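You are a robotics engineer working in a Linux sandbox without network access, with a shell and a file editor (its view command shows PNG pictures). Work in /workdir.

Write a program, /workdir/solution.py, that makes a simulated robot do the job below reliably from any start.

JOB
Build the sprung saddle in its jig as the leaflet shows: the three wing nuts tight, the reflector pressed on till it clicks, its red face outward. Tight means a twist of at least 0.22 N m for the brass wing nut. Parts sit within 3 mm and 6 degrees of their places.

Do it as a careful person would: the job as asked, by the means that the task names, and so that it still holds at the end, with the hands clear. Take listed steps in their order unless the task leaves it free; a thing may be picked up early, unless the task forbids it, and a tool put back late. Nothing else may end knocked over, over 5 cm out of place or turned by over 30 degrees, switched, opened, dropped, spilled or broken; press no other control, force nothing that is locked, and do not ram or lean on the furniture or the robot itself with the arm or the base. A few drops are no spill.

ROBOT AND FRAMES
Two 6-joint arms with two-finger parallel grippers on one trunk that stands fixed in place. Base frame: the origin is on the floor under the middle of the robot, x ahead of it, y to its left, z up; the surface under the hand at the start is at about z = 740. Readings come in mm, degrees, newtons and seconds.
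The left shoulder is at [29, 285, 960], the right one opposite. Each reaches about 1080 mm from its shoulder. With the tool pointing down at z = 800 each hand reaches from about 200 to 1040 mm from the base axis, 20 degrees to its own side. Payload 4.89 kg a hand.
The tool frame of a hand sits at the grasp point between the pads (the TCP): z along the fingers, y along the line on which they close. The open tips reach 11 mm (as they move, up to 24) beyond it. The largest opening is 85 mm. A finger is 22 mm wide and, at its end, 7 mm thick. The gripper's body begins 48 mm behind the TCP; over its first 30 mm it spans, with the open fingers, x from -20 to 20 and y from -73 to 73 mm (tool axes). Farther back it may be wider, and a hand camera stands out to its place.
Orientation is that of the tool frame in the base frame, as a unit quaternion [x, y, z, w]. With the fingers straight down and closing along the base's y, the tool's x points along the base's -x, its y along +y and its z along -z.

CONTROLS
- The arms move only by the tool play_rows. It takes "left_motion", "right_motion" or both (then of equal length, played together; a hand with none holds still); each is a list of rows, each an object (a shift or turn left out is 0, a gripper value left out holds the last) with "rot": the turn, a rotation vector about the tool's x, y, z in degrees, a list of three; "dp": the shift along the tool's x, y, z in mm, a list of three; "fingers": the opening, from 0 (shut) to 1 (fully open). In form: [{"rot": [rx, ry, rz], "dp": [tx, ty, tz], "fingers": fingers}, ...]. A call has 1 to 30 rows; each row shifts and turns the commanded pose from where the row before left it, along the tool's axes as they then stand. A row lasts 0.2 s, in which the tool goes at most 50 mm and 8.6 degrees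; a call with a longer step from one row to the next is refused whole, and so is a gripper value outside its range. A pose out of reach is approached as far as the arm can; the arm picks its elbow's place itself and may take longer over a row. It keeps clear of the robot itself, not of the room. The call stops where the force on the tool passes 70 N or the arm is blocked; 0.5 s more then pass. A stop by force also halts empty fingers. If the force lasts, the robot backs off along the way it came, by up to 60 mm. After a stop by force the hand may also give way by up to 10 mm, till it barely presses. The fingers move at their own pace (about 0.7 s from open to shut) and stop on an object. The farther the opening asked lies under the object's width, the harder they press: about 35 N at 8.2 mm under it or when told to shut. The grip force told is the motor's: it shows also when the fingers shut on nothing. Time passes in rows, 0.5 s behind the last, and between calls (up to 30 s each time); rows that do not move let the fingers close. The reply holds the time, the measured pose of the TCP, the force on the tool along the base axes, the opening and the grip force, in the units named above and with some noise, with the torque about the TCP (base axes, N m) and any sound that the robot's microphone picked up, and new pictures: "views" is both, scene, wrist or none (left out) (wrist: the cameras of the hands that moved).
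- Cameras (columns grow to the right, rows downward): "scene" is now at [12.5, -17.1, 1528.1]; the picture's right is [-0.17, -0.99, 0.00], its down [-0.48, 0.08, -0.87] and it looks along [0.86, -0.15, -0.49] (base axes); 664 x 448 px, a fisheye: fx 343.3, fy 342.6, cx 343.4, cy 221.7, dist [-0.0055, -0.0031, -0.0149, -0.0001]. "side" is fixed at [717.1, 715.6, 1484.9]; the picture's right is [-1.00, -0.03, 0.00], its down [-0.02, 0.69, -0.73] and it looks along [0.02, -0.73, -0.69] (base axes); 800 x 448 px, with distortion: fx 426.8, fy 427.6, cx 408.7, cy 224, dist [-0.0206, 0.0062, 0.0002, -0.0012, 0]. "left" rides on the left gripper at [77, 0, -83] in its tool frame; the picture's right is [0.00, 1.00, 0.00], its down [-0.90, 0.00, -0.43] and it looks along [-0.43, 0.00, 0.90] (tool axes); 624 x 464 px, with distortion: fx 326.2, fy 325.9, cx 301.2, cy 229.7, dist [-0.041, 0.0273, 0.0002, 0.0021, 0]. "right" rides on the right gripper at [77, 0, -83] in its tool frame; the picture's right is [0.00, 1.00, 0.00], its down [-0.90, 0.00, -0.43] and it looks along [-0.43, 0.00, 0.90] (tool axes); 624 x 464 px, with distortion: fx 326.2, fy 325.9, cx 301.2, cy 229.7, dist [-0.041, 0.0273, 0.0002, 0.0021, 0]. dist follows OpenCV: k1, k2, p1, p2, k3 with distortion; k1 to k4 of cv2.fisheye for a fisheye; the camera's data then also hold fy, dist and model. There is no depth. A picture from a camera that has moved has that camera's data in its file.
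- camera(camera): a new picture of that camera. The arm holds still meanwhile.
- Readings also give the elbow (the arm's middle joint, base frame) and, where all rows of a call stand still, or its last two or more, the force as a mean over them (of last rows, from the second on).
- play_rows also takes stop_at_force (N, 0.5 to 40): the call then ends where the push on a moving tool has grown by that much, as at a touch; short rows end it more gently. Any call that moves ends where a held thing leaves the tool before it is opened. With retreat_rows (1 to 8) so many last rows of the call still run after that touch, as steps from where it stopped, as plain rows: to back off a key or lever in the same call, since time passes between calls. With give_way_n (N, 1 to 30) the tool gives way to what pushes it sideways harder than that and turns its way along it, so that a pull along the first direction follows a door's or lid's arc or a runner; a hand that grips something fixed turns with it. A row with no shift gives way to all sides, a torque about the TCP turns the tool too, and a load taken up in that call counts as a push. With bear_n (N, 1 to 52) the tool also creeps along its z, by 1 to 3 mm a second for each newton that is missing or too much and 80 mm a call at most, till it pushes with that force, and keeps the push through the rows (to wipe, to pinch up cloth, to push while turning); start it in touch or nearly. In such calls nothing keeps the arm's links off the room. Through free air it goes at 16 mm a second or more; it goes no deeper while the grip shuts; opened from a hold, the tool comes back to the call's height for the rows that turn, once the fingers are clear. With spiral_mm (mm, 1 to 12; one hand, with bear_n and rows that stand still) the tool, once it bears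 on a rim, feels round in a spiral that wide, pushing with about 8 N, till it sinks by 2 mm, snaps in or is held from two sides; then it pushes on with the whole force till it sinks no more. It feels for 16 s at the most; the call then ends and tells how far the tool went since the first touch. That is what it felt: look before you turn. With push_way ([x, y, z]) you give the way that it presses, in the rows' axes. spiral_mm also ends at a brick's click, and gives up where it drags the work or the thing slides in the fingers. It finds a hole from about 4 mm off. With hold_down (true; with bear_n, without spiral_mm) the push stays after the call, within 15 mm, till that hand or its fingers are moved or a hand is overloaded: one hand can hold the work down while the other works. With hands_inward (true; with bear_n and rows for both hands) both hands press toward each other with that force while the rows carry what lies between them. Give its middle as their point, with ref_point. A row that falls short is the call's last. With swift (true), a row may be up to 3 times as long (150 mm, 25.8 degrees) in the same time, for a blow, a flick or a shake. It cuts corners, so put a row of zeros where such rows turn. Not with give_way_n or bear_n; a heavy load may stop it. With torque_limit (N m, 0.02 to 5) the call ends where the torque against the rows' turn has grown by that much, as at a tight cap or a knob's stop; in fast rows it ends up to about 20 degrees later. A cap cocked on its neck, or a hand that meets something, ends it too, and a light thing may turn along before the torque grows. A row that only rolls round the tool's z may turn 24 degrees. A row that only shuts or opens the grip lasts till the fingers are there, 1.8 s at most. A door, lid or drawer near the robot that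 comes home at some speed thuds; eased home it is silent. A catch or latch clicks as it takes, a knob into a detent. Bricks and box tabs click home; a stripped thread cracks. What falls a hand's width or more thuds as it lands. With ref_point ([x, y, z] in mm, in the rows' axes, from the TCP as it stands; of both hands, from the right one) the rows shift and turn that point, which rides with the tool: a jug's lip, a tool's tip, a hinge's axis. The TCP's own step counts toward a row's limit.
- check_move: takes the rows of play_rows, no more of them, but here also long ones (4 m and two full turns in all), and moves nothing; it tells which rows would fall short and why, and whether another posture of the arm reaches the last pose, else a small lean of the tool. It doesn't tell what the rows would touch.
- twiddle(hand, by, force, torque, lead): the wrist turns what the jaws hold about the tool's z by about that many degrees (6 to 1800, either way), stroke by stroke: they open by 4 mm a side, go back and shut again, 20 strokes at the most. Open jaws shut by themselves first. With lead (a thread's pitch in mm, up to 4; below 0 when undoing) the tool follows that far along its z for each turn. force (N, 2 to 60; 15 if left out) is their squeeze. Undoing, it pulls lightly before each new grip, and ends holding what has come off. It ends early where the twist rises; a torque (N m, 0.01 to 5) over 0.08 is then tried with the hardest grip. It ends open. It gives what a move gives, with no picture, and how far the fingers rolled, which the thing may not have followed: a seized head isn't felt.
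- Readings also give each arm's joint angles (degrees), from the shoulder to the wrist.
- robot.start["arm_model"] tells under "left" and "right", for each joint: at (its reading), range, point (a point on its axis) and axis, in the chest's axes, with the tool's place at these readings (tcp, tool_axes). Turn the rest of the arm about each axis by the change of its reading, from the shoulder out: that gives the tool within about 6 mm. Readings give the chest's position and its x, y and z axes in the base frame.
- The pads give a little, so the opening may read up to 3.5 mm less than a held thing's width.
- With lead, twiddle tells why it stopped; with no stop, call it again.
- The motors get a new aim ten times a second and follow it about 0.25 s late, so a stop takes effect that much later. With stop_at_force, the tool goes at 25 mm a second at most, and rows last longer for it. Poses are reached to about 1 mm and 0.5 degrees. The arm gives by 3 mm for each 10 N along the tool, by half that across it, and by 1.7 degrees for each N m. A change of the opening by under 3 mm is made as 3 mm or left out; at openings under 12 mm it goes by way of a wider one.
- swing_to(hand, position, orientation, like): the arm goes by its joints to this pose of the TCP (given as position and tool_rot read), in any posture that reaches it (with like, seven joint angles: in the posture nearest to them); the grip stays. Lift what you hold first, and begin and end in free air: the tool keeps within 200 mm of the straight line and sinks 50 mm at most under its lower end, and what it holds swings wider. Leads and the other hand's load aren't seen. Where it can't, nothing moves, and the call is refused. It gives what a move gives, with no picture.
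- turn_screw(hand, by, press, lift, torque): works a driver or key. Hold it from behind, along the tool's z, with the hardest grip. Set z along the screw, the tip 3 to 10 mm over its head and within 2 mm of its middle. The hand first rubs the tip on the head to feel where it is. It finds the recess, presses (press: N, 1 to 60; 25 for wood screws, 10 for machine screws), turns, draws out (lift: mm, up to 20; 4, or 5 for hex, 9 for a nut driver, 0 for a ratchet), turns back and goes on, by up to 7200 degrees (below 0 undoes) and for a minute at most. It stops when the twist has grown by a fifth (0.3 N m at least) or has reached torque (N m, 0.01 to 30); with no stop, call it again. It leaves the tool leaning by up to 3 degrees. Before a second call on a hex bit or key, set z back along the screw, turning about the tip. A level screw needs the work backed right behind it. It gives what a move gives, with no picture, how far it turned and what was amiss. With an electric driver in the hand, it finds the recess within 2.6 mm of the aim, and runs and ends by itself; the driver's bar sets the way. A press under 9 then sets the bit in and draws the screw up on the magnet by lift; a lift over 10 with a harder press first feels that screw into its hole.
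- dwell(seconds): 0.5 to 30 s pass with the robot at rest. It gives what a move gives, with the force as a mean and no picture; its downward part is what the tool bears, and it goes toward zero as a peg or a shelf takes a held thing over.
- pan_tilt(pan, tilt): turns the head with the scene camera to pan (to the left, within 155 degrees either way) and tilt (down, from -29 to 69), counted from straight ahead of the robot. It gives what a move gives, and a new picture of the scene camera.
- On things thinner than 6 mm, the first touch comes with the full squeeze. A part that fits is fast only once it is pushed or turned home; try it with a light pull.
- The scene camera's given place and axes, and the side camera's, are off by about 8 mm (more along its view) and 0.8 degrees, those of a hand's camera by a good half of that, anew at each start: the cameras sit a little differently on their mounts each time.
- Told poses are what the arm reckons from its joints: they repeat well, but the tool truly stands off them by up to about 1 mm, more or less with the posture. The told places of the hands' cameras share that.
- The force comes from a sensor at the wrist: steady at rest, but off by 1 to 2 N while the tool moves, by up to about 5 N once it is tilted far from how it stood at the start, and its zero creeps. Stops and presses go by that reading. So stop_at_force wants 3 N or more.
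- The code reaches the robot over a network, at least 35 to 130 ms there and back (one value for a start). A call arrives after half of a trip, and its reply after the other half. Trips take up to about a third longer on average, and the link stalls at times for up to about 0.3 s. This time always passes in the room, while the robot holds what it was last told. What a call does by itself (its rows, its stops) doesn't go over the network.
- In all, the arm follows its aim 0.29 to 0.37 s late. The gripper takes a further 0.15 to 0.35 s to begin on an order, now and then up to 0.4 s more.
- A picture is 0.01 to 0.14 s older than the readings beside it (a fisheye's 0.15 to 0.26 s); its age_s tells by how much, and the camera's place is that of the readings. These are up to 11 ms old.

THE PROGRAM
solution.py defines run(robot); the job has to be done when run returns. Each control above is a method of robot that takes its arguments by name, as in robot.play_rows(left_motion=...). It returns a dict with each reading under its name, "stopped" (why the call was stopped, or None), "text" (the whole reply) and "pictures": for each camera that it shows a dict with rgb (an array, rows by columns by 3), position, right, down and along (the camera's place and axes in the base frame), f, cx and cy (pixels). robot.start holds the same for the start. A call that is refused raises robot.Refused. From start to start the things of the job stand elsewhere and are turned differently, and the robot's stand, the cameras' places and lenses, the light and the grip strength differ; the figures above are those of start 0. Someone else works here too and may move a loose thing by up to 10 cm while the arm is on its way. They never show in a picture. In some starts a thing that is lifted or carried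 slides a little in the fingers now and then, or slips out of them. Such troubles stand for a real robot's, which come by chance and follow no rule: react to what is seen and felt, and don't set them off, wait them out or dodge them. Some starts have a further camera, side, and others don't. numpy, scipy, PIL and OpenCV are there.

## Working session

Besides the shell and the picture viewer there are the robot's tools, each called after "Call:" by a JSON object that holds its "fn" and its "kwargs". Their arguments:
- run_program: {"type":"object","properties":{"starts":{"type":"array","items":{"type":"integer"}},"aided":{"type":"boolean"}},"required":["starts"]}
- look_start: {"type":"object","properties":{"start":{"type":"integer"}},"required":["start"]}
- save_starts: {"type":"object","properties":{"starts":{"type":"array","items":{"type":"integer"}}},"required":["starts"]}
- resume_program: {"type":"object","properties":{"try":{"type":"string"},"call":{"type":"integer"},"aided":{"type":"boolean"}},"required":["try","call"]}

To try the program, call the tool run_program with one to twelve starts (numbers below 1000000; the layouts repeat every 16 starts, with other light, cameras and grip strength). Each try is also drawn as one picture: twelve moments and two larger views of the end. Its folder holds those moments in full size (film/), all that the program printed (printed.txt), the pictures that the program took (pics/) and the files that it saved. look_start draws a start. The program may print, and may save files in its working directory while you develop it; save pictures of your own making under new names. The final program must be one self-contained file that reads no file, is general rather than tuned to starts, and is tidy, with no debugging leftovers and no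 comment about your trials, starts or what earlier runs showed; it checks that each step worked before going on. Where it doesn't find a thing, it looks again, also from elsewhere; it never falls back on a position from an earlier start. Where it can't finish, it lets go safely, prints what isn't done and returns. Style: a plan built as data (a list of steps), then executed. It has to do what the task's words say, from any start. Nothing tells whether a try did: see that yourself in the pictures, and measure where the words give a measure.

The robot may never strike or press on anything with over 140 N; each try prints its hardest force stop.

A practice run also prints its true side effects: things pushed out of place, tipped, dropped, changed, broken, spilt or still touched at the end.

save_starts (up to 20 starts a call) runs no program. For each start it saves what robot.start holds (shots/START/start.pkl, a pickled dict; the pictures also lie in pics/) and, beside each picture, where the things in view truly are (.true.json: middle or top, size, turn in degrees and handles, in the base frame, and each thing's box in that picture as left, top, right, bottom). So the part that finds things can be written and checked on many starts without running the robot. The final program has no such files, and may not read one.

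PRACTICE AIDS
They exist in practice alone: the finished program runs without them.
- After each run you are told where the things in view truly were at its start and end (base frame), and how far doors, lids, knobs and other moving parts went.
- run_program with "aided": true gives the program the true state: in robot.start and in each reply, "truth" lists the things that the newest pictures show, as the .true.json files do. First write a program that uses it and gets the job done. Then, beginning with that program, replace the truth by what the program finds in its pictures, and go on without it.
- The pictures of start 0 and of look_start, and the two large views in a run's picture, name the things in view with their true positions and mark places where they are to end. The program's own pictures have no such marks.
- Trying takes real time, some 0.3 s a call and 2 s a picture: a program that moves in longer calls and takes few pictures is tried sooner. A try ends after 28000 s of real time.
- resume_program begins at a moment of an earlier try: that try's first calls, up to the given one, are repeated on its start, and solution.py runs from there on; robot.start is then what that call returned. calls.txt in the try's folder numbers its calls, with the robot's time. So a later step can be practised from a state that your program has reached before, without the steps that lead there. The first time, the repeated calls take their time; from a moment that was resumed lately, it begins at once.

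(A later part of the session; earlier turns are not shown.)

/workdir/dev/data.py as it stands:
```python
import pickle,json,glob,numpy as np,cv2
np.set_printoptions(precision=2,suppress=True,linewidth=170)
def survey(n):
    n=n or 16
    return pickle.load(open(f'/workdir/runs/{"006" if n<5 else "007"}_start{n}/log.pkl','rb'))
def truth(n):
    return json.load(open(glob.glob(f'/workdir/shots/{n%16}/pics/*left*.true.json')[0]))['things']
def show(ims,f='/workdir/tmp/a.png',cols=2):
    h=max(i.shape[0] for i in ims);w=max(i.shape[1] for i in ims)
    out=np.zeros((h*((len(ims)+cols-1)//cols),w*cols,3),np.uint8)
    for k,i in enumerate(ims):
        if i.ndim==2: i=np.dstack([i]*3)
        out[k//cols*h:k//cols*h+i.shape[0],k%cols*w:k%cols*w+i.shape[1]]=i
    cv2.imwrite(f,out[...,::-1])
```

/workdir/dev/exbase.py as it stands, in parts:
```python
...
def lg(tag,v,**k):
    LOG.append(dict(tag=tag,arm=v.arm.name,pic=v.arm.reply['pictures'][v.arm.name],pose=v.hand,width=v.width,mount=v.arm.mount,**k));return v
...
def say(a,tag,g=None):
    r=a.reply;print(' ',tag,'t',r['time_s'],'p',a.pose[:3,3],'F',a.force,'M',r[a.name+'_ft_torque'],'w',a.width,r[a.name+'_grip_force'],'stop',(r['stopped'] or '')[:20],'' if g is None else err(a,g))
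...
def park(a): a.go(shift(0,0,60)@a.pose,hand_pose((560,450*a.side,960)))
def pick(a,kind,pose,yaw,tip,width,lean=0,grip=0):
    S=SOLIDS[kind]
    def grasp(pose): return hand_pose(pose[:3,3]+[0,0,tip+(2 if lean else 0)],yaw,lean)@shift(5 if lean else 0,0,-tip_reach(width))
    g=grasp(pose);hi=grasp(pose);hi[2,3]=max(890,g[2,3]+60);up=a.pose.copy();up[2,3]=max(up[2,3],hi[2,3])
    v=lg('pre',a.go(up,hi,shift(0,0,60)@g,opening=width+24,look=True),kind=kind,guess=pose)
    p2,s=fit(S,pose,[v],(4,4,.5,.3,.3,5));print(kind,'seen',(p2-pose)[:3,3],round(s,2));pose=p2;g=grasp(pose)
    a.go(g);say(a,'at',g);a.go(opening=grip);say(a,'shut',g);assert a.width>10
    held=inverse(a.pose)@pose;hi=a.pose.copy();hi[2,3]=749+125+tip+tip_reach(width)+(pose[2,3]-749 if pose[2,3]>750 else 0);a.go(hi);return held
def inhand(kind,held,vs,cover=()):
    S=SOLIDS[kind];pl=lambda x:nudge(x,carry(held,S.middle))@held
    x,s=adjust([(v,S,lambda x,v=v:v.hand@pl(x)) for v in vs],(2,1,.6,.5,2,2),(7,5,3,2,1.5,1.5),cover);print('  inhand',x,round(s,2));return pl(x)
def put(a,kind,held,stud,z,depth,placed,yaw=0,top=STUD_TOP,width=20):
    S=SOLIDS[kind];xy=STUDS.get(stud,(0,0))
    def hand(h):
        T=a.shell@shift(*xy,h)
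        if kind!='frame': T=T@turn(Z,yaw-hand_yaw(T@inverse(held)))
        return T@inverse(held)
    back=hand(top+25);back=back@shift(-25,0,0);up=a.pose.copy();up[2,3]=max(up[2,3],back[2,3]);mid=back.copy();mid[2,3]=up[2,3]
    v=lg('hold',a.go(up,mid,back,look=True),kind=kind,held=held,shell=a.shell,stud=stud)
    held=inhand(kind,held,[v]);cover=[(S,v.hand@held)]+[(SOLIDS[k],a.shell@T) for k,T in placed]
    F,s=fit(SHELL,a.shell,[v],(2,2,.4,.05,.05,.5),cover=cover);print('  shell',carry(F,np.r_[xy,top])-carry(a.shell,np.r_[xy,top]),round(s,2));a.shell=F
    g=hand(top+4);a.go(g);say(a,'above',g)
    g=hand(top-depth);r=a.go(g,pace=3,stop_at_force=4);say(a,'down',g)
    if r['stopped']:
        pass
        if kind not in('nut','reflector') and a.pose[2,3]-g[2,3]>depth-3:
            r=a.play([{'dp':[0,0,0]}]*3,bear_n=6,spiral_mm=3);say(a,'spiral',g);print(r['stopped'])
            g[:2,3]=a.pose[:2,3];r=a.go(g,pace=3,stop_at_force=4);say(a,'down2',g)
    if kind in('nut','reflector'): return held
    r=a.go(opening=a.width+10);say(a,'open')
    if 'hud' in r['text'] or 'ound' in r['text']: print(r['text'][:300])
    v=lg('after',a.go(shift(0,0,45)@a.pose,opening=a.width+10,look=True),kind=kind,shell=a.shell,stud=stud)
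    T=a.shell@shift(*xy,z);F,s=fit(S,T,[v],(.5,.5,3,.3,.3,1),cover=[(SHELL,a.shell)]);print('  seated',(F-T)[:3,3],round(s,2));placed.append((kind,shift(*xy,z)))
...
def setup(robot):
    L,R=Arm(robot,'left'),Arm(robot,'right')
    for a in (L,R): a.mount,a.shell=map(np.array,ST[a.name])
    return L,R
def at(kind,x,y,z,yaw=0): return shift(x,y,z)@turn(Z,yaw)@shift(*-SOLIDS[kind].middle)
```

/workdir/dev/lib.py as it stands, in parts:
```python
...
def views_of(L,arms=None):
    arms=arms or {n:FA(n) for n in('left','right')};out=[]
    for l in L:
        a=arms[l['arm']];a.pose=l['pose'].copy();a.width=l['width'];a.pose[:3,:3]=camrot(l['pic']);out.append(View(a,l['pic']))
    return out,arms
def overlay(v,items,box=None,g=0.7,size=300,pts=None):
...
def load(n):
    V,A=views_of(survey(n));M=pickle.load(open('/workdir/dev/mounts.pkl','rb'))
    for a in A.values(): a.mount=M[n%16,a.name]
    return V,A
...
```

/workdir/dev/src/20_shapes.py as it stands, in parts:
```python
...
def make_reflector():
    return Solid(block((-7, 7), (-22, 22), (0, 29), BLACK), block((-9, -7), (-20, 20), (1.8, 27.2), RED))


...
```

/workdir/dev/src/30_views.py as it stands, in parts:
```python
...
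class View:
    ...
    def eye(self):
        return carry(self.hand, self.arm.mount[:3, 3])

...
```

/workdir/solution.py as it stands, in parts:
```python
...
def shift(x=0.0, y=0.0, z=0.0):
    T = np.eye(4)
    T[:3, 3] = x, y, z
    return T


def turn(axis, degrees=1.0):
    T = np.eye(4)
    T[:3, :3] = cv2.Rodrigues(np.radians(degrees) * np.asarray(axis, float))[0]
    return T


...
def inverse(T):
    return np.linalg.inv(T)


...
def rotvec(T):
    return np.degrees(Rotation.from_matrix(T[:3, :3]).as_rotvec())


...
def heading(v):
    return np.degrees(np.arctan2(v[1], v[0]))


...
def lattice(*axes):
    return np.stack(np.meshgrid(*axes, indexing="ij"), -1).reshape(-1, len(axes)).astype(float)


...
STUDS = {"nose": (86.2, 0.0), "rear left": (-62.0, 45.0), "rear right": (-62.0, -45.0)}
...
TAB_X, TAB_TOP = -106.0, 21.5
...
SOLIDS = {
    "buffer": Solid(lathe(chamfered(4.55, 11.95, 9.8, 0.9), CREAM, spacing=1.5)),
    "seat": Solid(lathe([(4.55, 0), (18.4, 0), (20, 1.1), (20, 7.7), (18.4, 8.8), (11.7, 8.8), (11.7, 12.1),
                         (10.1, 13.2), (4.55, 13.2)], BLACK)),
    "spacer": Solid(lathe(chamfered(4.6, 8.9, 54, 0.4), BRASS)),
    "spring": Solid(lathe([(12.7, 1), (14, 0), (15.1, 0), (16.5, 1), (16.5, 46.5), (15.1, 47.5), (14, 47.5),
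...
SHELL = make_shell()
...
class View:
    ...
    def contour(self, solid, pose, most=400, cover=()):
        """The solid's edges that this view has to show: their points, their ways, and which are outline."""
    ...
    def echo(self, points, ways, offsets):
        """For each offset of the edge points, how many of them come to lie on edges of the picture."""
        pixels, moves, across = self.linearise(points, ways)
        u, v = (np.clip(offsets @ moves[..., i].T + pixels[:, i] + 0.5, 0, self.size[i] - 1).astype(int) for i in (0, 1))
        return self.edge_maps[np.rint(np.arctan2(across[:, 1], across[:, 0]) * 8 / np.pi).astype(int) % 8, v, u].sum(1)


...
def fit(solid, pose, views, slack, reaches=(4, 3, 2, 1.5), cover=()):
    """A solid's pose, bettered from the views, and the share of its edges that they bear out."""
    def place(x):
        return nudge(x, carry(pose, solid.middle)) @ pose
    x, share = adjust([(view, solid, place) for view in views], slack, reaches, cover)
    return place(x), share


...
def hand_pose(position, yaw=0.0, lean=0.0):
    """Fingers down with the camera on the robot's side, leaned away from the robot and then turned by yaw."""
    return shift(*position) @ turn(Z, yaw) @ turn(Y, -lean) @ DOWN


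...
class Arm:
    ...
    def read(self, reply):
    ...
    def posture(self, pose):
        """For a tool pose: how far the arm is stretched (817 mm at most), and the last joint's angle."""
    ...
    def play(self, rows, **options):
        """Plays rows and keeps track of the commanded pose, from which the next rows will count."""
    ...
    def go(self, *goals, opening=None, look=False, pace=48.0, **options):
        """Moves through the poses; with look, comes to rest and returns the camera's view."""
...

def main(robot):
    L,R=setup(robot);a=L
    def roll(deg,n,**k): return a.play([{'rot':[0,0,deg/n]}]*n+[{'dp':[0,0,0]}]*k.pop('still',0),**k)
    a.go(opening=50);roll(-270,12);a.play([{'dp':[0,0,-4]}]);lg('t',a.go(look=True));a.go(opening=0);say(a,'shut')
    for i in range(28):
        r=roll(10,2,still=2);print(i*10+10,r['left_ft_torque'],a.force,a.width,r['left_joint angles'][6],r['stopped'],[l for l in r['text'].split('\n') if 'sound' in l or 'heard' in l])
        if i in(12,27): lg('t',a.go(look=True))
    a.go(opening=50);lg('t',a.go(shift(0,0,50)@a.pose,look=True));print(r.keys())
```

Call:
{"fn": "resume_program", "kwargs": {"try": "011_start18", "call": 212, "aided": true}}

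```text
start 18: the program ran to its end; ended at 488 s after 37 calls; force stops 0; side effects: none; picture: runs/012_start18/film.png
truly, at the start (base frame, mm): rubber spring seat middle [578.0, -284.0, 746.0], turned 91.0 degrees; coil spring middle [855.0, -243.0, 773.0], turned 23.0 degrees; spring cup middle [954.0, -31.0, 755.0], turned -29.0 degrees; rubber spring seat middle [772.0, -493.0, 746.0], turned -105.0 degrees; coil spring middle [792.0, -430.0, 773.0], turned 179.0 degrees; spring cup middle [806.0, -312.0, 755.0], turned -177.0 degrees; cream rubber buffer middle [710.0, 136.0, 754.0], turned -55.0 degrees; cream rubber buffer middle [629.0, 302.0, 745.0], turned 125.0 degrees; cream rubber buffer middle [760.0, 161.0, 754.0], turned -172.0 degrees; cream rubber buffer middle [780.0, 204.0, 754.0], turned -169.0 degrees; brass nose spacer middle [802.0, 346.0, 776.0], turned -86.0 degrees; black saddle frame middle [902.0, 229.0, 766.0], turned -90.0 degrees; seat post middle [735.0, 305.0, 801.0], turned -90.0 degrees; red post collar middle [625.0, 162.0, 747.0], turned -32.0 degrees; brass wing nut middle [718.0, -389.0, 760.0], turned 33.0 degrees; brass wing nut middle [884.0, -404.0, 760.0], turned 106.0 degrees
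truly, at the end (base frame, mm): rubber spring seat middle [784.0, -107.0, 758.0], turned 89.0 degrees; coil spring middle [784.0, -107.0, 784.0], turned 20.0 degrees; spring cup middle [784.0, -107.0, 810.0], turned -29.0 degrees; rubber spring seat middle [874.0, -109.0, 758.0], turned 164.0 degrees; coil spring middle [874.0, -109.0, 784.0], turned 178.0 degrees; spring cup middle [873.0, -110.0, 810.0], turned -177.0 degrees; cream rubber buffer middle [831.0, 40.0, 757.0], turned -58.0 degrees; cream rubber buffer middle [831.0, 40.0, 825.0], turned 121.0 degrees; cream rubber buffer middle [760.0, 161.0, 754.0], turned -172.0 degrees; cream rubber buffer middle [780.0, 204.0, 754.0], turned -169.0 degrees; brass nose spacer middle [831.0, 39.0, 789.0], turned -83.0 degrees; black saddle frame middle [829.0, -54.0, 833.0], turned -91.0 degrees; seat post middle [735.0, 305.0, 801.0], turned -90.0 degrees; red post collar middle [625.0, 162.0, 747.0], turned -32.0 degrees; brass wing nut middle [832.0, 40.0, 841.0], turned -89.0 degrees; brass wing nut middle [884.0, -404.0, 760.0], turned 106.0 degrees
  shut t 439.0 p [831.4  39.7 856.3] F [-0.5  1.1 -0.4] M [-0.15, -0.06, -0.03] w 38.0 40.9 stop  
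10 [-0.08, -0.01, 0.01] [-0.2  0.2 -0.7] 38.0 157.8 None []
20 [-0.06, 0.01, 0.02] [-0.2  0.  -0.5] 38.0 147.9 None []
30 [-0.08, -0.01, 0.0] [-0.2  0.3 -0.3] 38.0 138.1 None []
40 [0.1, -0.27, 0.02] [-1.9  0.2 -0.3] 38.0 127.8 None []
50 [-0.06, -0.24, 0.04] [-1.5  1.1 -0.5] 38.0 118.0 None []
60 [-0.01, -0.32, 0.06] [-2.3  0.7 -0.2] 38.0 107.7 None []
70 [-0.13, -0.25, 0.08] [-1.9  1.1 -0.5] 38.0 98.1 None []
80 [-0.12, -0.23, 0.18] [-3.1  1.  -0.2] 38.0 88.1 None []
90 [-0.08, 0.01, 0.2] [ 0.   1.1 -0.4] 37.6 78.1 None []
100 [-0.06, 0.04, -0.06] [-0.7  0.3  0.3] 36.4 67.9 None []
110 [-0.07, -0.01, -0.29] [-0.2  0.3 -0.1] 34.0 57.2 None []
120 [-0.12, -0.04, -0.17] [-0.2  0.6  0. ] 18.4 47.7 stopped in row 3 (left hand): the held thing left the tool; the commanded pose is now the measured one []
130 [-0.1, -0.07, 0.1] [-0.8  0.   0.2] 17.6 37.8 None []
140 [-0.04, -0.03, 0.14] [-0.2  0.9 -0.1] 17.6 28.2 None []
150 [-0.11, -0.01, 0.24] [-0.2  0.5  0. ] 18.0 18.1 None []
160 [-0.22, 0.05, 0.28] [-0.1  0.7 -0.5] 18.4 8.4 None []
170 [-0.22, 0.01, 0.2] [-0.2  0.5 -0.4] 18.8 -2.0 None []
180 [-0.21, 0.02, 0.08] [-0.4  0.5  0. ] 18.8 -12.2 None []
190 [-0.07, 0.0, -0.04] [0.  1.3 0. ] 18.4 -22.4 None []
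200 [-0.08, -0.06, 0.2] [-0.7  0.2  0.3] 17.6 -31.9 None []
210 [-0.06, -0.05, 0.39] [-0.1  0.3 -0.1] 18.4 -41.8 None []
220 [-0.1, -0.19, 0.55] [ 3.  -0.7  0.1] 18.4 -51.2 None []
230 [-0.07, 0.01, 0.79] [ 3.  -0.5  0.5] 18.8 -60.9 None []
240 [-0.06, 0.02, 1.0] [ 5.1 -1.3 -0.2] 19.2 -70.3 None []
250 [-0.12, 0.16, 1.23] [ 4.7 -1.2  0.3] 19.2 -79.9 None []
260 [-0.11, 0.13, 1.57] [ 3.8 -0.4 -0.2] 19.6 -89.5 None []
270 [-0.73, -0.15, 1.74] [ 3.4 -0.2  0. ] 20.0 -99.2 None []
280 [-0.12, -0.07, 1.83] [ 3.6 -0.8 -0.1] 21.2 -108.8 None []
dict_keys(['stopped', 'text', 'time_s', 'left_position', 'left_tool_rot', 'left_wrist_force', 'left_mean force', 'left_ft_torque', 'left_width', 'left_grip_force', 'left_joint angles', 'left_elbow', 'right_position', 'right_tool_rot', 'right_wrist_force', 'right_mean force', 'right_ft_torque', 'right_width', 'right_grip_force', 'right_joint angles', 'right_elbow', "left joints allow a turn about the tool's z of", 'chest position', 'chest axes', 'head pan, tilt', 'truth', 'pictures'])
```

```bash
cd /workdir && tail -1 runs/012_start18/calls.txt; cat > /tmp/t.py <<'EOF'
exec(open('/workdir/dev/lib.py').read())
V,A=load(2);vs=[V[8],V[10],V[12]];S=SOLIDS['reflector'];best=[]
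off=lattice(np.arange(-30,31),np.arange(-30,31),[0])
for yaw in range(70,120,5):
    T=shift(795,250,749)@turn(Z,yaw);e=sum(v.echo(*v.contour(S,T,100)[:2],off) for v in vs);best.append((e.max(),yaw,shift(*off[e.argmax()])@T))
e,yaw,T=max(best,key=lambda b:b[0]);T,s=fit(S,T,vs,(3,3,.5,.3,.3,5));print(T[:3,3],rotvec(T),s)
show([overlay(v,[(S,T)],g=.5) for v in vs],cols=3)
open('dev/ex5.py','w').write('''
def main(robot):
    L,R=setup(robot);a=L;placed=[('frame',shift(0,0,67)),('buffer',shift(*STUDS['nose'],70))]
    v=lg('x',a.go(hand_pose((830,-20,930)),look=True));a.shell,s=fit(SHELL,a.shell,[v],(3,3,.4,.05,.05,2),(6,4,3,2,1.5),cover=[(SOLIDS['frame'],a.shell@shift(0,0,67))]);print(a.shell[:3,3],rotvec(a.shell),s)
    put(L,'post',pick(L,'post',at('post',735,305,801),0,80,22),None,70,30,placed,top=101,yaw=-20)
    held=pick(L,'collar',at('collar',625,162,747),0,2,34)
    put(L,'collar',held,None,101,70,placed,top=175,yaw=-20)
    T=np.array(%r);a.go(hand_pose((800,100,1000)),hand_pose((800,250,900)))
    for d,yaw in (((20,0,70),0),((0,30,70),90),((0,-30,70),-90)): lg('refl',a.go(hand_pose(T[:3,3]+d,yaw),opening=60,look=True),guess=T)
    held=pick(L,'reflector',T,heading(T[:3,0])-90,12,16);a.go(hand_pose((700,200,880)))
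    v=lg('hold',a.go(look=True),kind='reflector',held=held);held=inhand('reflector',held,[v]);print(held)
    g=hand_pose((620,0,900));a.go(g);g[2,3]-=(g@held)[2,3]-740;a.go(shift(0,0,8)@g);a.go(shift(0,0,-2)@g,pace=3,stop_at_force=3);a.go(opening=40);T=a.pose@held;park(a)
    a=R;held=pick(a,'reflector',T,heading(T[:3,0])-90,12,16)
    F=a.shell@shift(0,0,67);g=F@shift(TAB_X,0,TAB_TOP+25)@inverse(held);a.go(hand_pose((700,-200,920)))
    v=lg('hold',a.go(shift(-25,0,0)@g,look=True),kind='reflector',held=held);held=inhand('reflector',held,[v])
    F,s=fit(SOLIDS['frame'],F,[v],(3,3,.5,.1,.1,2),(8,6,4,3,2,1.5),cover=[(SOLIDS['reflector'],v.hand@held)]);print('frame',F[:3,3],rotvec(F),s)
    a.go(F@shift(TAB_X,0,TAB_TOP+3)@inverse(held))
    for i in range(26):
        r=a.play([{'dp':[0,0,1]}]+[{'dp':[0,0,0]}]*2);print(i,(inverse(F)@a.pose@held)[:3,3],a.force,r['stopped'],[k for k in r if 'sound' in k],r['text'][:r['text'].find('time_s')])
        if a.force[2]>35: break
    lg('t',a.go(look=True));a.play([{'dp':[0,0,-1]}]*5);say(a,'pull');a.play([{'dp':[0,0,-1]}]*2);say(a,'pull');a.play([{'dp':[0,0,1]}]*2)
    a.go(opening=40);lg('t',a.go(shift(0,0,40)@a.pose,look=True));lg('t',a.go(hand_pose((830,-170,880),70,20),look=True))
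'''%T.round(4).tolist())
EOF
python /tmp/t.py; cat dev/src/*.py dev/exbase.py dev/ex5.py > solution.py; python -c "import solution"
```

```text
249 487.8 s play_rows
[794.7  251.18 748.94] [ 0.08 -0.08 90.34] 0.6405599082140377
```

View /workdir/tmp/a.png

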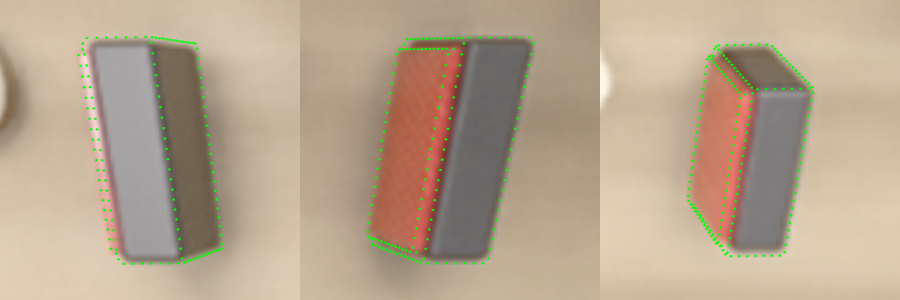

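```bash
cd /workdir && sed -i 's/return Solid(block((-7, 7), (-22, 22), (0, 29), BLACK), block((-9, -7), (-20, 20), (1.8, 27.2), RED))/return Solid(block((-6, 6), (-21.7, 21.7), (0, 29.5), BLACK), block((-8, -6), (-20, 20), (2, 27.7), RED))/' dev/src/20_shapes.py; python /tmp/t.py; cat dev/src/*.py dev/exbase.py dev/ex5.py > solution.py; python -c "import solution"
```

```text
[794.74 251.84 748.88] [-0.11  0.   89.36] 0.5977696543443735
```

Call:
{"fn": "resume_program", "kwargs": {"try": "012_start18", "call": 249, "aided": true}}

```text
start 18: the program crashed; ended at 503 s after 6 calls; force stops 0; side effects: saddle post is still touched; picture: runs/013_start18/film.png
truly, at the start (base frame, mm): rubber spring seat middle [578.0, -284.0, 746.0], turned 91.0 degrees; coil spring middle [855.0, -243.0, 773.0], turned 23.0 degrees; spring cup middle [954.0, -31.0, 755.0], turned -29.0 degrees; rubber spring seat middle [772.0, -493.0, 746.0], turned -105.0 degrees; coil spring middle [792.0, -430.0, 773.0], turned 179.0 degrees; spring cup middle [806.0, -312.0, 755.0], turned -177.0 degrees; cream rubber buffer middle [710.0, 136.0, 754.0], turned -55.0 degrees; cream rubber buffer middle [629.0, 302.0, 745.0], turned 125.0 degrees; cream rubber buffer middle [760.0, 161.0, 754.0], turned -172.0 degrees; cream rubber buffer middle [780.0, 204.0, 754.0], turned -169.0 degrees; brass nose spacer middle [802.0, 346.0, 776.0], turned -86.0 degrees; black saddle frame middle [902.0, 229.0, 766.0], turned -90.0 degrees; seat post middle [735.0, 305.0, 801.0], turned -90.0 degrees; red post collar middle [625.0, 162.0, 747.0], turned -32.0 degrees; brass wing nut middle [718.0, -389.0, 760.0], turned 33.0 degrees; brass wing nut middle [884.0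, -404.0, 760.0], turned 106.0 degrees
truly, at the end (base frame, mm): rubber spring seat middle [784.0, -107.0, 758.0], turned 89.0 degrees; coil spring middle [784.0, -107.0, 784.0], turned 20.0 degrees; spring cup middle [784.0, -107.0, 810.0], turned -29.0 degrees; rubber spring seat middle [874.0, -109.0, 758.0], turned 164.0 degrees; coil spring middle [874.0, -109.0, 784.0], turned 178.0 degrees; spring cup middle [873.0, -110.0, 810.0], turned -177.0 degrees; cream rubber buffer middle [831.0, 40.0, 757.0], turned -58.0 degrees; cream rubber buffer middle [831.0, 40.0, 825.0], turned 121.0 degrees; cream rubber buffer middle [760.0, 161.0, 754.0], turned -172.0 degrees; cream rubber buffer middle [780.0, 204.0, 754.0], turned -169.0 degrees; brass nose spacer middle [831.0, 39.0, 789.0], turned -83.0 degrees; black saddle frame middle [829.0, -54.0, 833.0], turned -91.0 degrees; seat post middle [835.0, -4.0, 928.0], turned -107.0 degrees; red post collar middle [625.0, 162.0, 747.0], turned -32.0 degrees; brass wing nut middle [832.0, 40.0, 841.0], turned -89.0 degrees; brass wing nut middle [884.0, -404.0, 760.0], turned 106.0 degrees
[829.75 -46.3  749.01] [ 0.16 -0.02 89.08] 0.4557178154693689
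post seen [ 1.17  0.52 -0.11] 0.58
  at t 496.5 p [736.1 305.7 852.8] F [-0.9  0.1  0.8] M [-0.02, -0.13, 0.0] w 45.6 0.1 stop  [-0.07  0.18  0.12 -0.23  0.   -0.11]
  shut t 498.5 p [736.1 305.7 852.6] F [-0.4  0.2  0.5] M [-0.04, -0.07, 0.0] w 22.0 41.6 stop  [-0.07  0.18 -0.08 -0.23  0.   -0.11]
Traceback (most recent call last):
  File "solution.py", line 593, in run
    try: main(robot)
         ~~~~^^^^^^^
  File "solution.py", line 606, in main
    put(L,'post',pick(L,'post',at('post',735,305,801),0,80,22),None,70,30,placed,top=101,yaw=-20)
    ~~~^^^^^^^^^^^^^^^^^^^^^^^^^^^^^^^^^^^^^^^^^^^^^^^^^^^^^^^^^^^^^^^^^^^^^^^^^^^^^^^^^^^^^^^^^^
  File "solution.py", line 577, in put
    v=lg('hold',a.go(up,mid,back,look=True),kind=kind,held=held,shell=a.shell,stud=stud)
                ~~~~^^^^^^^^^^^^^^^^^^^^^^^
  File "solution.py", line 536, in go
    raise Trouble(f"the {self.name} hand did not get where it was sent")
<run_path>.Trouble: the left hand did not get where it was sent
```

```bash
cd /workdir && sed -i "s/at('post',735,305,801),0,80,22)/at('post',735,305,801),0,80,22,25)/; s/at('collar',625,162,747),0,2,34)/at('collar',625,162,747),0,2,34,35)/; s/a.go(hand_pose((800,100,1000)),hand_pose((800,250,900)))/a.go(hand_pose((780,100,1000)),hand_pose((800,250,900)))/; s/yaw=-20/yaw=-30/g" dev/ex5.py; cat dev/src/*.py dev/exbase.py dev/ex5.py > solution.py; cat > /tmp/t2.py <<'EOF'
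exec(open('/workdir/dev/lib.py').read())
class Rb: start=pickle.load(open('shots/2/start.pkl','rb'))
a=Arm(Rb,'left');b=Arm(Rb,'right')
print(a.posture(hand_pose((835,-50,990),-30,25)),a.posture(hand_pose((835,-50,1020),-30,35)),b.posture(hand_pose((830,-152,900))),b.posture(hand_pose((830,-170,880),70,20)),a.posture(hand_pose((795,220,820),-90)))
EOF
python /tmp/t2.py
```

```text
(np.float64(732.0928072083178), np.float64(7.379284308267195)) (np.float64(703.0562832154073), np.float64(6.999318298137772)) (np.float64(727.4322909781945), np.float64(9.810226921648239)) (np.float64(664.1376584111791), np.float64(-65.66861710753625)) (np.float64(657.8394652327119), np.float64(84.84038434652729))
```

Call:
{"fn": "resume_program", "kwargs": {"try": "012_start18", "call": 249, "aided": true}}

```text
start 18: the program ran to its end; ended at 623 s after 74 calls; force stops 0; side effects: none; picture: runs/014_start18/film.png
truly, at the start (base frame, mm): rubber spring seat middle [578.0, -284.0, 746.0], turned 91.0 degrees; coil spring middle [855.0, -243.0, 773.0], turned 23.0 degrees; spring cup middle [954.0, -31.0, 755.0], turned -29.0 degrees; rubber spring seat middle [772.0, -493.0, 746.0], turned -105.0 degrees; coil spring middle [792.0, -430.0, 773.0], turned 179.0 degrees; spring cup middle [806.0, -312.0, 755.0], turned -177.0 degrees; cream rubber buffer middle [710.0, 136.0, 754.0], turned -55.0 degrees; cream rubber buffer middle [629.0, 302.0, 745.0], turned 125.0 degrees; cream rubber buffer middle [760.0, 161.0, 754.0], turned -172.0 degrees; cream rubber buffer middle [780.0, 204.0, 754.0], turned -169.0 degrees; brass nose spacer middle [802.0, 346.0, 776.0], turned -86.0 degrees; black saddle frame middle [902.0, 229.0, 766.0], turned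 -90.0 degrees; seat post middle [735.0, 305.0, 801.0], turned -90.0 degrees; red post collar middle [625.0, 162.0, 747.0], turned -32.0 degrees; brass wing nut middle [718.0, -389.0, 760.0], turned 33.0 degrees; brass wing nut middle [884.0, -404.0, 760.0], turned 106.0 degrees
truly, at the end (base frame, mm): rubber spring seat middle [784.0, -107.0, 758.0], turned 89.0 degrees; coil spring middle [784.0, -107.0, 784.0], turned 20.0 degrees; spring cup middle [784.0, -107.0, 810.0], turned -29.0 degrees; rubber spring seat middle [874.0, -109.0, 758.0], turned 164.0 degrees; coil spring middle [874.0, -109.0, 784.0], turned 178.0 degrees; spring cup middle [873.0, -109.0, 810.0], turned -177.0 degrees; cream rubber buffer middle [831.0, 40.0, 757.0], turned -58.0 degrees; cream rubber buffer middle [831.0, 40.0, 825.0], turned 121.0 degrees; cream rubber buffer middle [760.0, 161.0, 754.0], turned -172.0 degrees; cream rubber buffer middle [780.0, 204.0, 754.0], turned -169.0 degrees; brass nose spacer middle [831.0, 39.0, 789.0], turned -83.0 degrees; black saddle frame middle [829.0, -54.0, 833.0], turned -91.0 degrees; seat post middle [829.0, -47.0, 872.0], turned -122.0 degrees; red post collar middle [830.0, -47.0, 857.0], turned -65.0 degrees; brass wing nut middle [831.0, 40.0, 841.0], turned -88.0 degrees; brass wing nut middle [884.0, -404.0, 760.0], turned 106.0 degrees
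flector seen [ 0.6   0.44 -0.16] 0.46
  at t 549.5 p [795.1 252.8 785.8] F [-0.3  0.2  0.3] M [-0.03, -0.04, -0.02] w 40.4 0.0 stop  [-0.24  0.52  0.68  0.11 -0.23  0.07]
  shut t 551.1 p [795.1 252.8 785.5] F [-0.2  0.1  0.1] M [-0.02, -0.01, 0.0] w 16.4 41.6 stop  [-0.24  0.52  0.38  0.11 -0.34  0.07]
  inhand [-0.15  0.88  0.27  0.07  0.71 -0.27] 0.4
[[ 0.02  1.   -0.02  0.01]
 [ 1.   -0.02  0.    0.27]
 [ 0.   -0.02 -1.   37.05]
 [ 0.    0.    0.    1.  ]]
reflector seen [-0.81 -0.37 -0.01] 0.53
  at t 569.2 p [619.4  -0.6 776.9] F [-0.1  0.1  0.6] M [-0.02, 0.0, 0.02] w 39.6 0.1 stop  [ 0.37  0.17  0.76 -0.23 -0.12  0.23]
  shut t 571.0 p [619.3  -0.6 776.8] F [-0.1 -0.2  0.6] M [0.03, 0.02, 0.02] w 16.4 41.6 stop  [ 0.27  0.17  0.66 -0.23 -0.12  0.23]
  inhand [-0.75  0.17 -0.18 -0.16 -0.5  -1.11] 0.5
frame [829.38 -47.32 816.6 ] [ 0.2   0.16 88.87] 0.6008471368552303
0 [-105.89    0.25   23.88] [-0.7 -0.1  0.1] None [] 
1 [-105.79    0.05   22.88] [-0.4  0.4  0.3] None [] 
2 [-105.8     0.34   21.68] [-0.4  0.2  0.4] None [] 
3 [-105.79    0.14   20.78] [-0.1  0.5  0.6] None [] 
4 [-105.89    0.03   19.68] [-0.2  0.5  0.3] None [] 
5 [-105.89   -0.15   18.28] [0.9 0.3 0.4] None [] 
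6 [-105.79   -0.07   17.28] [0.1 0.4 0.3] None [] 
7 [-105.79   -0.18   16.28] [-0.2  0.4  0.5] None [] 
8 [-105.8     0.12   15.58] [-0.2  0.2  0.4] None [] 
9 [-105.89   -0.09   14.48] [-0.4  0.   0.6] None [] 
10 [-105.79   -0.19   13.68] [-0.2  0.2  0.5] None [] 
11 [-105.99   -0.2    12.68] [-0.4  0.3  0.2] None [] 
12 [-105.89   -0.1    11.18] [-0.2  0.   0.4] None [] 
13 [-105.9    -0.     10.38] [-0.4  0.3  0.3] None [] 
14 [-105.89   -0.41    9.58] [-0.4  0.3  0.4] None [] 
15 [-105.89   -0.21    8.48] [-0.6  0.   0.2] None [] 
16 [-105.79   -0.41    7.38] [-0.8  0.4 -0.1] None [] 
17 [-105.89   -0.22    6.58] [-0.5  0.5  0.3] None [] 
18 [-105.79   -0.22    5.28] [-0.5  0.3  0.4] None [] 
19 [-105.8    -0.12    4.68] [-0.4  0.2  0.3] None [] 
20 [-105.8    -0.13    4.58] [-0.2  0.3  2.8] None [] 
21 [-105.7    -0.12    4.58] [-0.5  0.   5. ] None [] 
22 [-105.69   -0.3     4.48] [-1.   0.2  6.8] None [] 
23 [-105.59   -0.4     4.48] [-1.   0.   8.6] None [] 
24 [-105.59   -0.7     4.38] [-1.4  0.1 10.2] None [] 
25 [-105.51   -0.97    4.39] [-1.  -0.1 10.1] None [] 
  pull t 615.1 p [ 826.9 -153.1  858. ] F [-0.2  0.3  3.2] M [-0.02, -0.04, 0.02] w 16.4 42.0 stop  
  pull t 616.2 p [ 826.8 -153.3  858.7] F [0.2 0.3 0. ] M [-0.06, -0.07, 0.01] w 16.4 41.8 stop
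```

```bash
cd /workdir && head -20 runs/014_start18/printed.txt | cut -c1-170; tail -36 runs/014_start18/calls.txt | tr '\n' ';'; cat > /tmp/t.py <<'EOF'
exec(open('/workdir/dev/lib.py').read())
L=pickle.load(open('runs/014_start18/log.pkl','rb'))
ims=[]
for l in L:
    V,A=views_of([l]);v=V[0];v.arm.mount=l['mount']
    if l['tag']=='hold': ims.append(overlay(v,[(SOLIDS[l['kind']],v.hand@l['held'])],size=400,g=0.5))
    if l['tag']=='refl': ims.append(overlay(v,[(SOLIDS['reflector'],l['guess'])],size=400,g=0.5))
    if l['tag'] in('t','after'): ims.append(overlay(v,[(SHELL,np.eye(4))],box=(305,250,150),size=400,g=0.6))
show(ims,cols=4)
EOF
python /tmp/t.py
```

```text
[829.76 -46.29 749.04] [ 0.16 -0.02 89.08] 0.4639861438839824
post seen [-0.85  0.34  0.2 ] 0.54
  at t 496.5 p [720.4 305.3 850.5] F [ 2.  -0.2  0.4] M [0.01, 0.29, 0.05] w 45.6 0.1 stop  [ 1.01 -0.04 -0.12 -0.05 -0.29  0.22]
  shut t 498.7 p [720.2 305.3 850.3] F [ 2.4 -0.4  0.1] M [0.0, 0.3, 0.04] w 22.0 41.9 stop  [ 0.81 -0.04 -0.32 -0.02 -0.29  0.11]
  inhand [-1.   -0.09  0.17  0.03 -0.66 -0.1 ] 0.6
  shell [-0.12  0.49  0.11] 0.57
  above t 504.4 p [818.1 -39.  955.8] F [ 2.2 -0.2 -1.4] M [0.0, 0.29, -0.02] w 22.0 41.5 stop  [ 0.67 -0.14  0.24 -0.07  0.1  -0.3 ]
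  down t 507.5 p [817.7 -39.6 921.5] F [ 1.7  0.3 -0.6] M [-0.07, 0.28, -0.02] w 22.0 42.5 stop  [ 0.33 -0.81 -0.06 -0.07  0.1  -0.3 ]
  open t 508.9 p [817.7 -39.6 921.6] F [ 2.1  0.1 -0.2] M [-0.04, 0.29, -0.01] w 31.6 0.2 stop  
  seated [-0.51 -0.58  0.51] 0.51
collar seen [ 0.27  0.45 -0.3 ] 0.82
  at t 515.3 p [607.6 162.3 762.2] F [2.2 0.2 5.6] M [0.03, 0.42, 0.06] w 58.0 0.7 stop  [-0.2  -0.15  2.18  0.03 -0.53 -0.11]
  shut t 517.3 p [607.1 162.8 765.4] F [ 0.9  0.8 12.6] M [0.0, 0.34, 0.04] w 32.4 41.8 stop  [-0.7   0.35  5.38  0.   -0.75  0.  ]
  inhand [-0.9   0.49  0.14 -0.03 -0.93  0.34] 0.64
  shell [-0.26  0.08  0.  ] 0.6
  above t 522.8 p [813.7 -37.2 954.4] F [ 3.   0.  -0.9] M [-0.05, 0.36, -0.07] w 32.4 41.7 stop  [ 0.13 -0.32  0.65  0.27 -0.19 -0.14]
  down t 528.6 p [813.2 -37.  880.6] F [ 4.  -2.4  0.1] M [-0.09, 0.23, -0.06] w 32.4 41.9 stop  [-0.25 -0.28  0.85 -0.09 -0.24 -0.25]
  open t 529.8 p [812.5 -37.  881. ] F [ 2.4  0.  -0.9] M [-0.04, 0.25, -0.03] w 42.4 0.0 stop  
  seated [-0.31 -1.11 -0.25] 0.55
reflector seen [ 0.6   0.44 -0.16] 0.46
288 574.3 s play_rows;289 576.0 s play_rows;290 577.0 s play_rows;291 578.4 s play_rows;292 579.7 s play_rows;293 581.1 s play_rows;294 582.4 s play_rows;295 583.8 s play_rows;296 585.1 s play_rows;297 586.5 s play_rows;298 587.8 s play_rows;299 589.2 s play_rows;300 590.6 s play_rows;301 591.9 s play_rows;302 593.3 s play_rows;303 594.6 s play_rows;304 596.0 s play_rows;305 597.3 s play_rows;306 598.7 s play_rows;307 600.0 s play_rows;308 601.4 s play_rows;309 602.7 s play_rows;310 604.1 s play_rows;311 605.5 s play_rows;312 606.8 s play_rows;313 608.1 s play_rows;314 609.5 s play_rows;315 610.8 s play_rows;316 612.2 s play_rows;317 613.3 s play_rows;318 615.1 s play_rows;319 616.2 s play_rows;320 617.4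 s play_rows;321 618.8 s play_rows;322 620.1 s play_rows;323 623.1 s play_rows;
```

View /workdir/tmp/a.png

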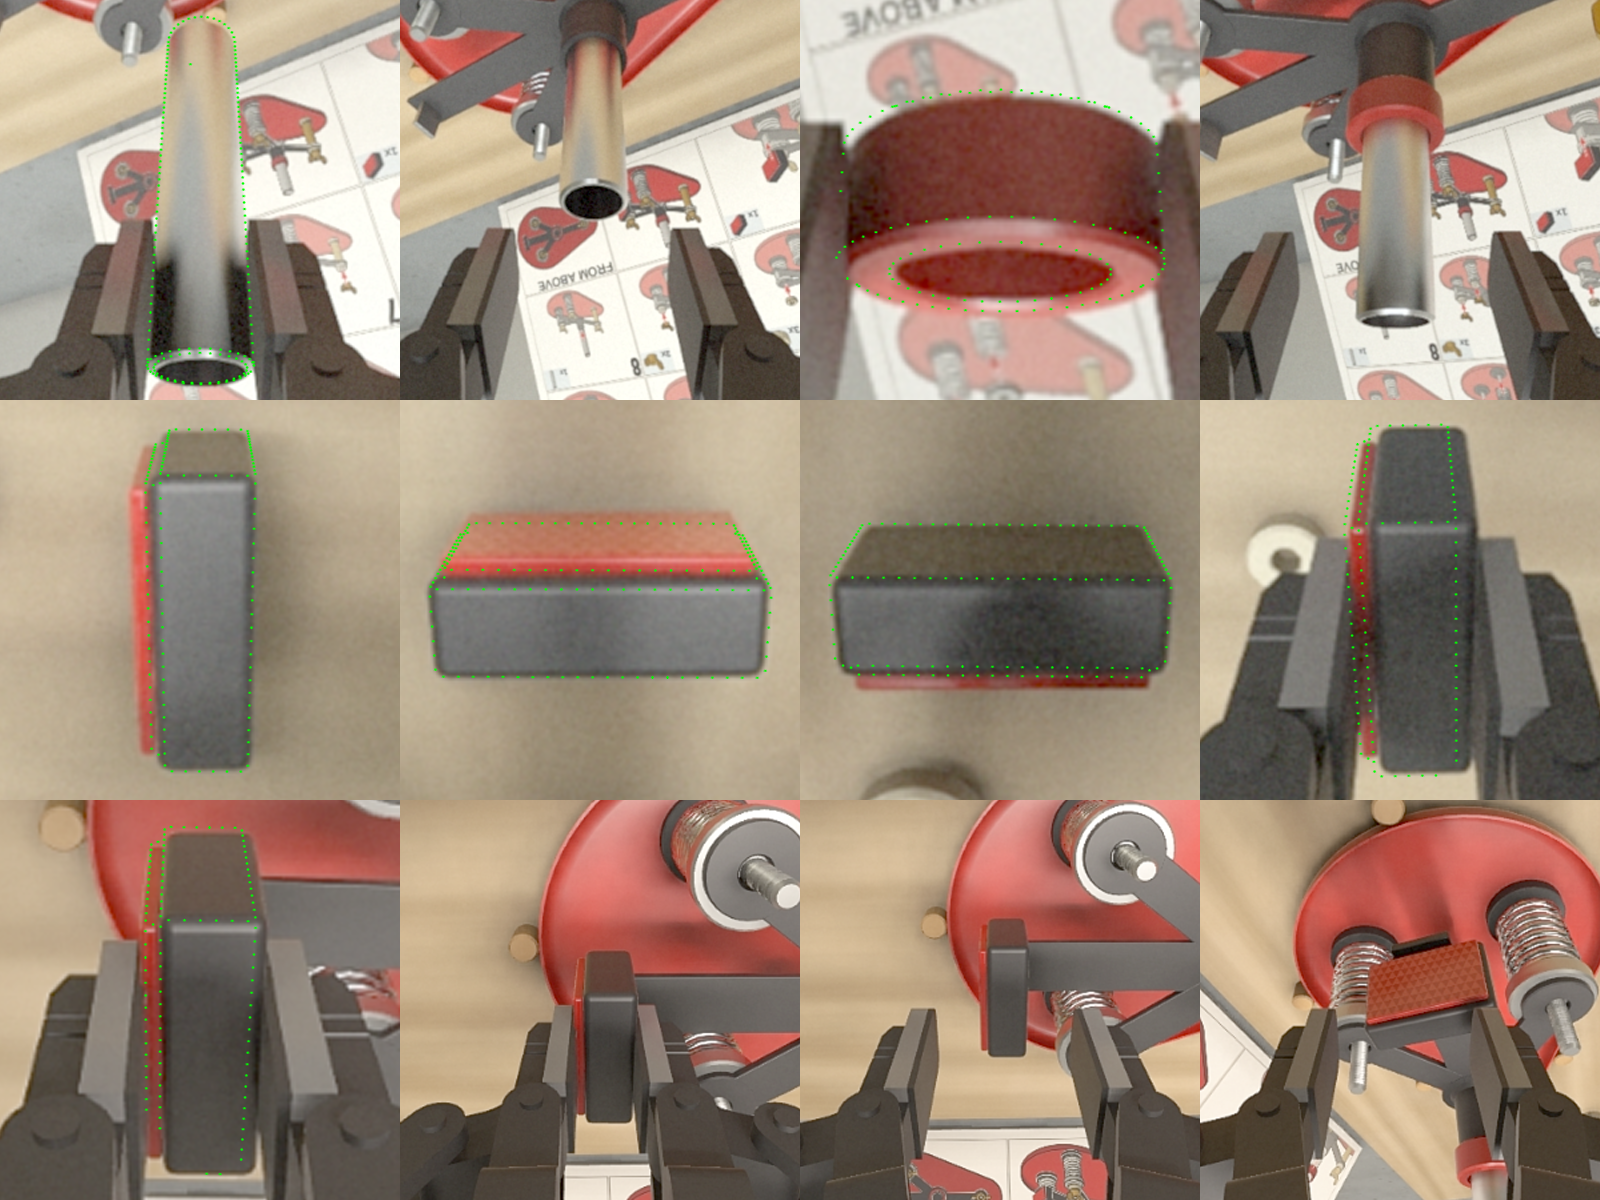

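```bash
cd /workdir && cat > dev/ex6.py <<'EOF'

def main(robot):
    L,R=setup(robot);a=R
    for i in range(12):
        r=a.play([{'dp':[0,0,1]}]*2+[{'dp':[0,0,0]}]*2);print(i,a.pose[:3,3],a.force,r['stopped'],{k:r[k] for k in r if k[:4] not in('left','righ','ches','head','trut','pict','text','time','stop')})
        if a.force[2]>38: break
    a.play([{'dp':[0,0,-1]}]*22);say(a,'up');a.play([{'dp':[0,0,-1]}]*3);say(a,'pull');a.play([{'dp':[0,0,-1]}]*3);say(a,'pull');a.play([{'dp':[0,0,-1]}]*3);say(a,'pull')
    a.go(opening=40);lg('t',a.go(shift(0,0,40)@a.pose,look=True))
EOF
cat dev/src/*.py dev/exbase.py dev/ex6.py > solution.py
```

```text
(no output)
```

Call:
{"fn": "resume_program", "kwargs": {"try": "014_start18", "call": 313, "aided": true}}

```text
start 18: the program ran to its end; ended at 640 s after 18 calls; force stops 0; side effects: none; picture: runs/015_start18/film.png
truly, at the start (base frame, mm): rubber spring seat middle [578.0, -284.0, 746.0], turned 91.0 degrees; coil spring middle [855.0, -243.0, 773.0], turned 23.0 degrees; spring cup middle [954.0, -31.0, 755.0], turned -29.0 degrees; rubber spring seat middle [772.0, -493.0, 746.0], turned -105.0 degrees; coil spring middle [792.0, -430.0, 773.0], turned 179.0 degrees; spring cup middle [806.0, -312.0, 755.0], turned -177.0 degrees; cream rubber buffer middle [710.0, 136.0, 754.0], turned -55.0 degrees; cream rubber buffer middle [629.0, 302.0, 745.0], turned 125.0 degrees; cream rubber buffer middle [760.0, 161.0, 754.0], turned -172.0 degrees; cream rubber buffer middle [780.0, 204.0, 754.0], turned -169.0 degrees; brass nose spacer middle [802.0, 346.0, 776.0], turned -86.0 degrees; black saddle frame middle [902.0, 229.0, 766.0], turned -90.0 degrees; seat post middle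 [735.0, 305.0, 801.0], turned -90.0 degrees; red post collar middle [625.0, 162.0, 747.0], turned -32.0 degrees; brass wing nut middle [718.0, -389.0, 760.0], turned 33.0 degrees; brass wing nut middle [884.0, -404.0, 760.0], turned 106.0 degrees
truly, at the end (base frame, mm): rubber spring seat middle [784.0, -108.0, 758.0], turned 89.0 degrees; coil spring middle [784.0, -108.0, 784.0], turned 20.0 degrees; spring cup middle [785.0, -108.0, 810.0], turned -29.0 degrees; rubber spring seat middle [874.0, -110.0, 758.0], turned 164.0 degrees; coil spring middle [874.0, -109.0, 784.0], turned 178.0 degrees; spring cup middle [874.0, -110.0, 810.0], turned -177.0 degrees; cream rubber buffer middle [831.0, 39.0, 757.0], turned -58.0 degrees; cream rubber buffer middle [831.0, 39.0, 825.0], turned 121.0 degrees; cream rubber buffer middle [760.0, 161.0, 754.0], turned -172.0 degrees; cream rubber buffer middle [780.0, 204.0, 754.0], turned -169.0 degrees; brass nose spacer middle [831.0, 39.0, 789.0], turned -83.0 degrees; black saddle frame middle [829.0, -54.0, 833.0], turned -91.0 degrees; seat post middle [830.0, -48.0, 872.0], turned -122.0 degrees; red post collar middle [829.0, -48.0, 857.0], turned -65.0 degrees; brass wing nut middle [832.0, 39.0, 841.0], turned -89.0 degrees; brass wing nut middle [884.0, -404.0, 760.0], turned 106.0 degrees
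0 [ 827.1 -153.1  857.8] [-1.4 -0.1 10.3] None {}
1 [ 827.4 -153.1  857.8] [-1.8 -0.2 12.2] None {}
2 [ 827.3 -153.1  857.6] [-1.  -0.1 15.5] None {}
3 [ 827.4 -153.4  856.7] [-3.5 -1.4 17.7] None {'heard': 'snap'}
4 [ 827.4 -153.4  856.6] [-0.8 -0.3 20.4] None {}
5 [ 827.6 -153.4  856.6] [-4.8 -1.2 24.2] None {}
6 [ 827.6 -153.4  856.6] [-2.5 -1.  27.7] None {}
7 [ 827.7 -153.4  856.5] [-3.7 -1.4 31.3] None {}
8 [ 827.8 -153.4  856.4] [-4.9 -1.6 34.8] None {}
9 [ 828.  -153.7  855.5] [-5.1 -0.7 32.1] None {}
10 [ 828.3 -153.4  853.5] [-5.2 -0.8 33.7] None {}
11 [ 828.5 -153.2  851.9] [-2.7 -2.8 38.7] None {}
  up t 632.0 p [ 828.  -153.   851.8] F [ 1.9  1.1 -1.5] M [-0.08, -0.5, 0.02] w 16.4 41.5 stop  
  pull t 633.3 p [ 828.  -153.1  851.9] F [ 3.9  1.6 -7.5] M [-0.1, -0.5, 0.03] w 16.4 42.1 stop  
  pull t 634.7 p [ 827.6 -152.9  853.5] F [  3.5   2.5 -10.4] M [-0.14, -0.61, 0.0] w 16.4 42.0 stop  
  pull t 636.0 p [ 827.3 -152.4  855.7] F [  3.6   3.5 -11.7] M [-0.32, -0.57, -0.01] w 16.4 42.2 stop
```

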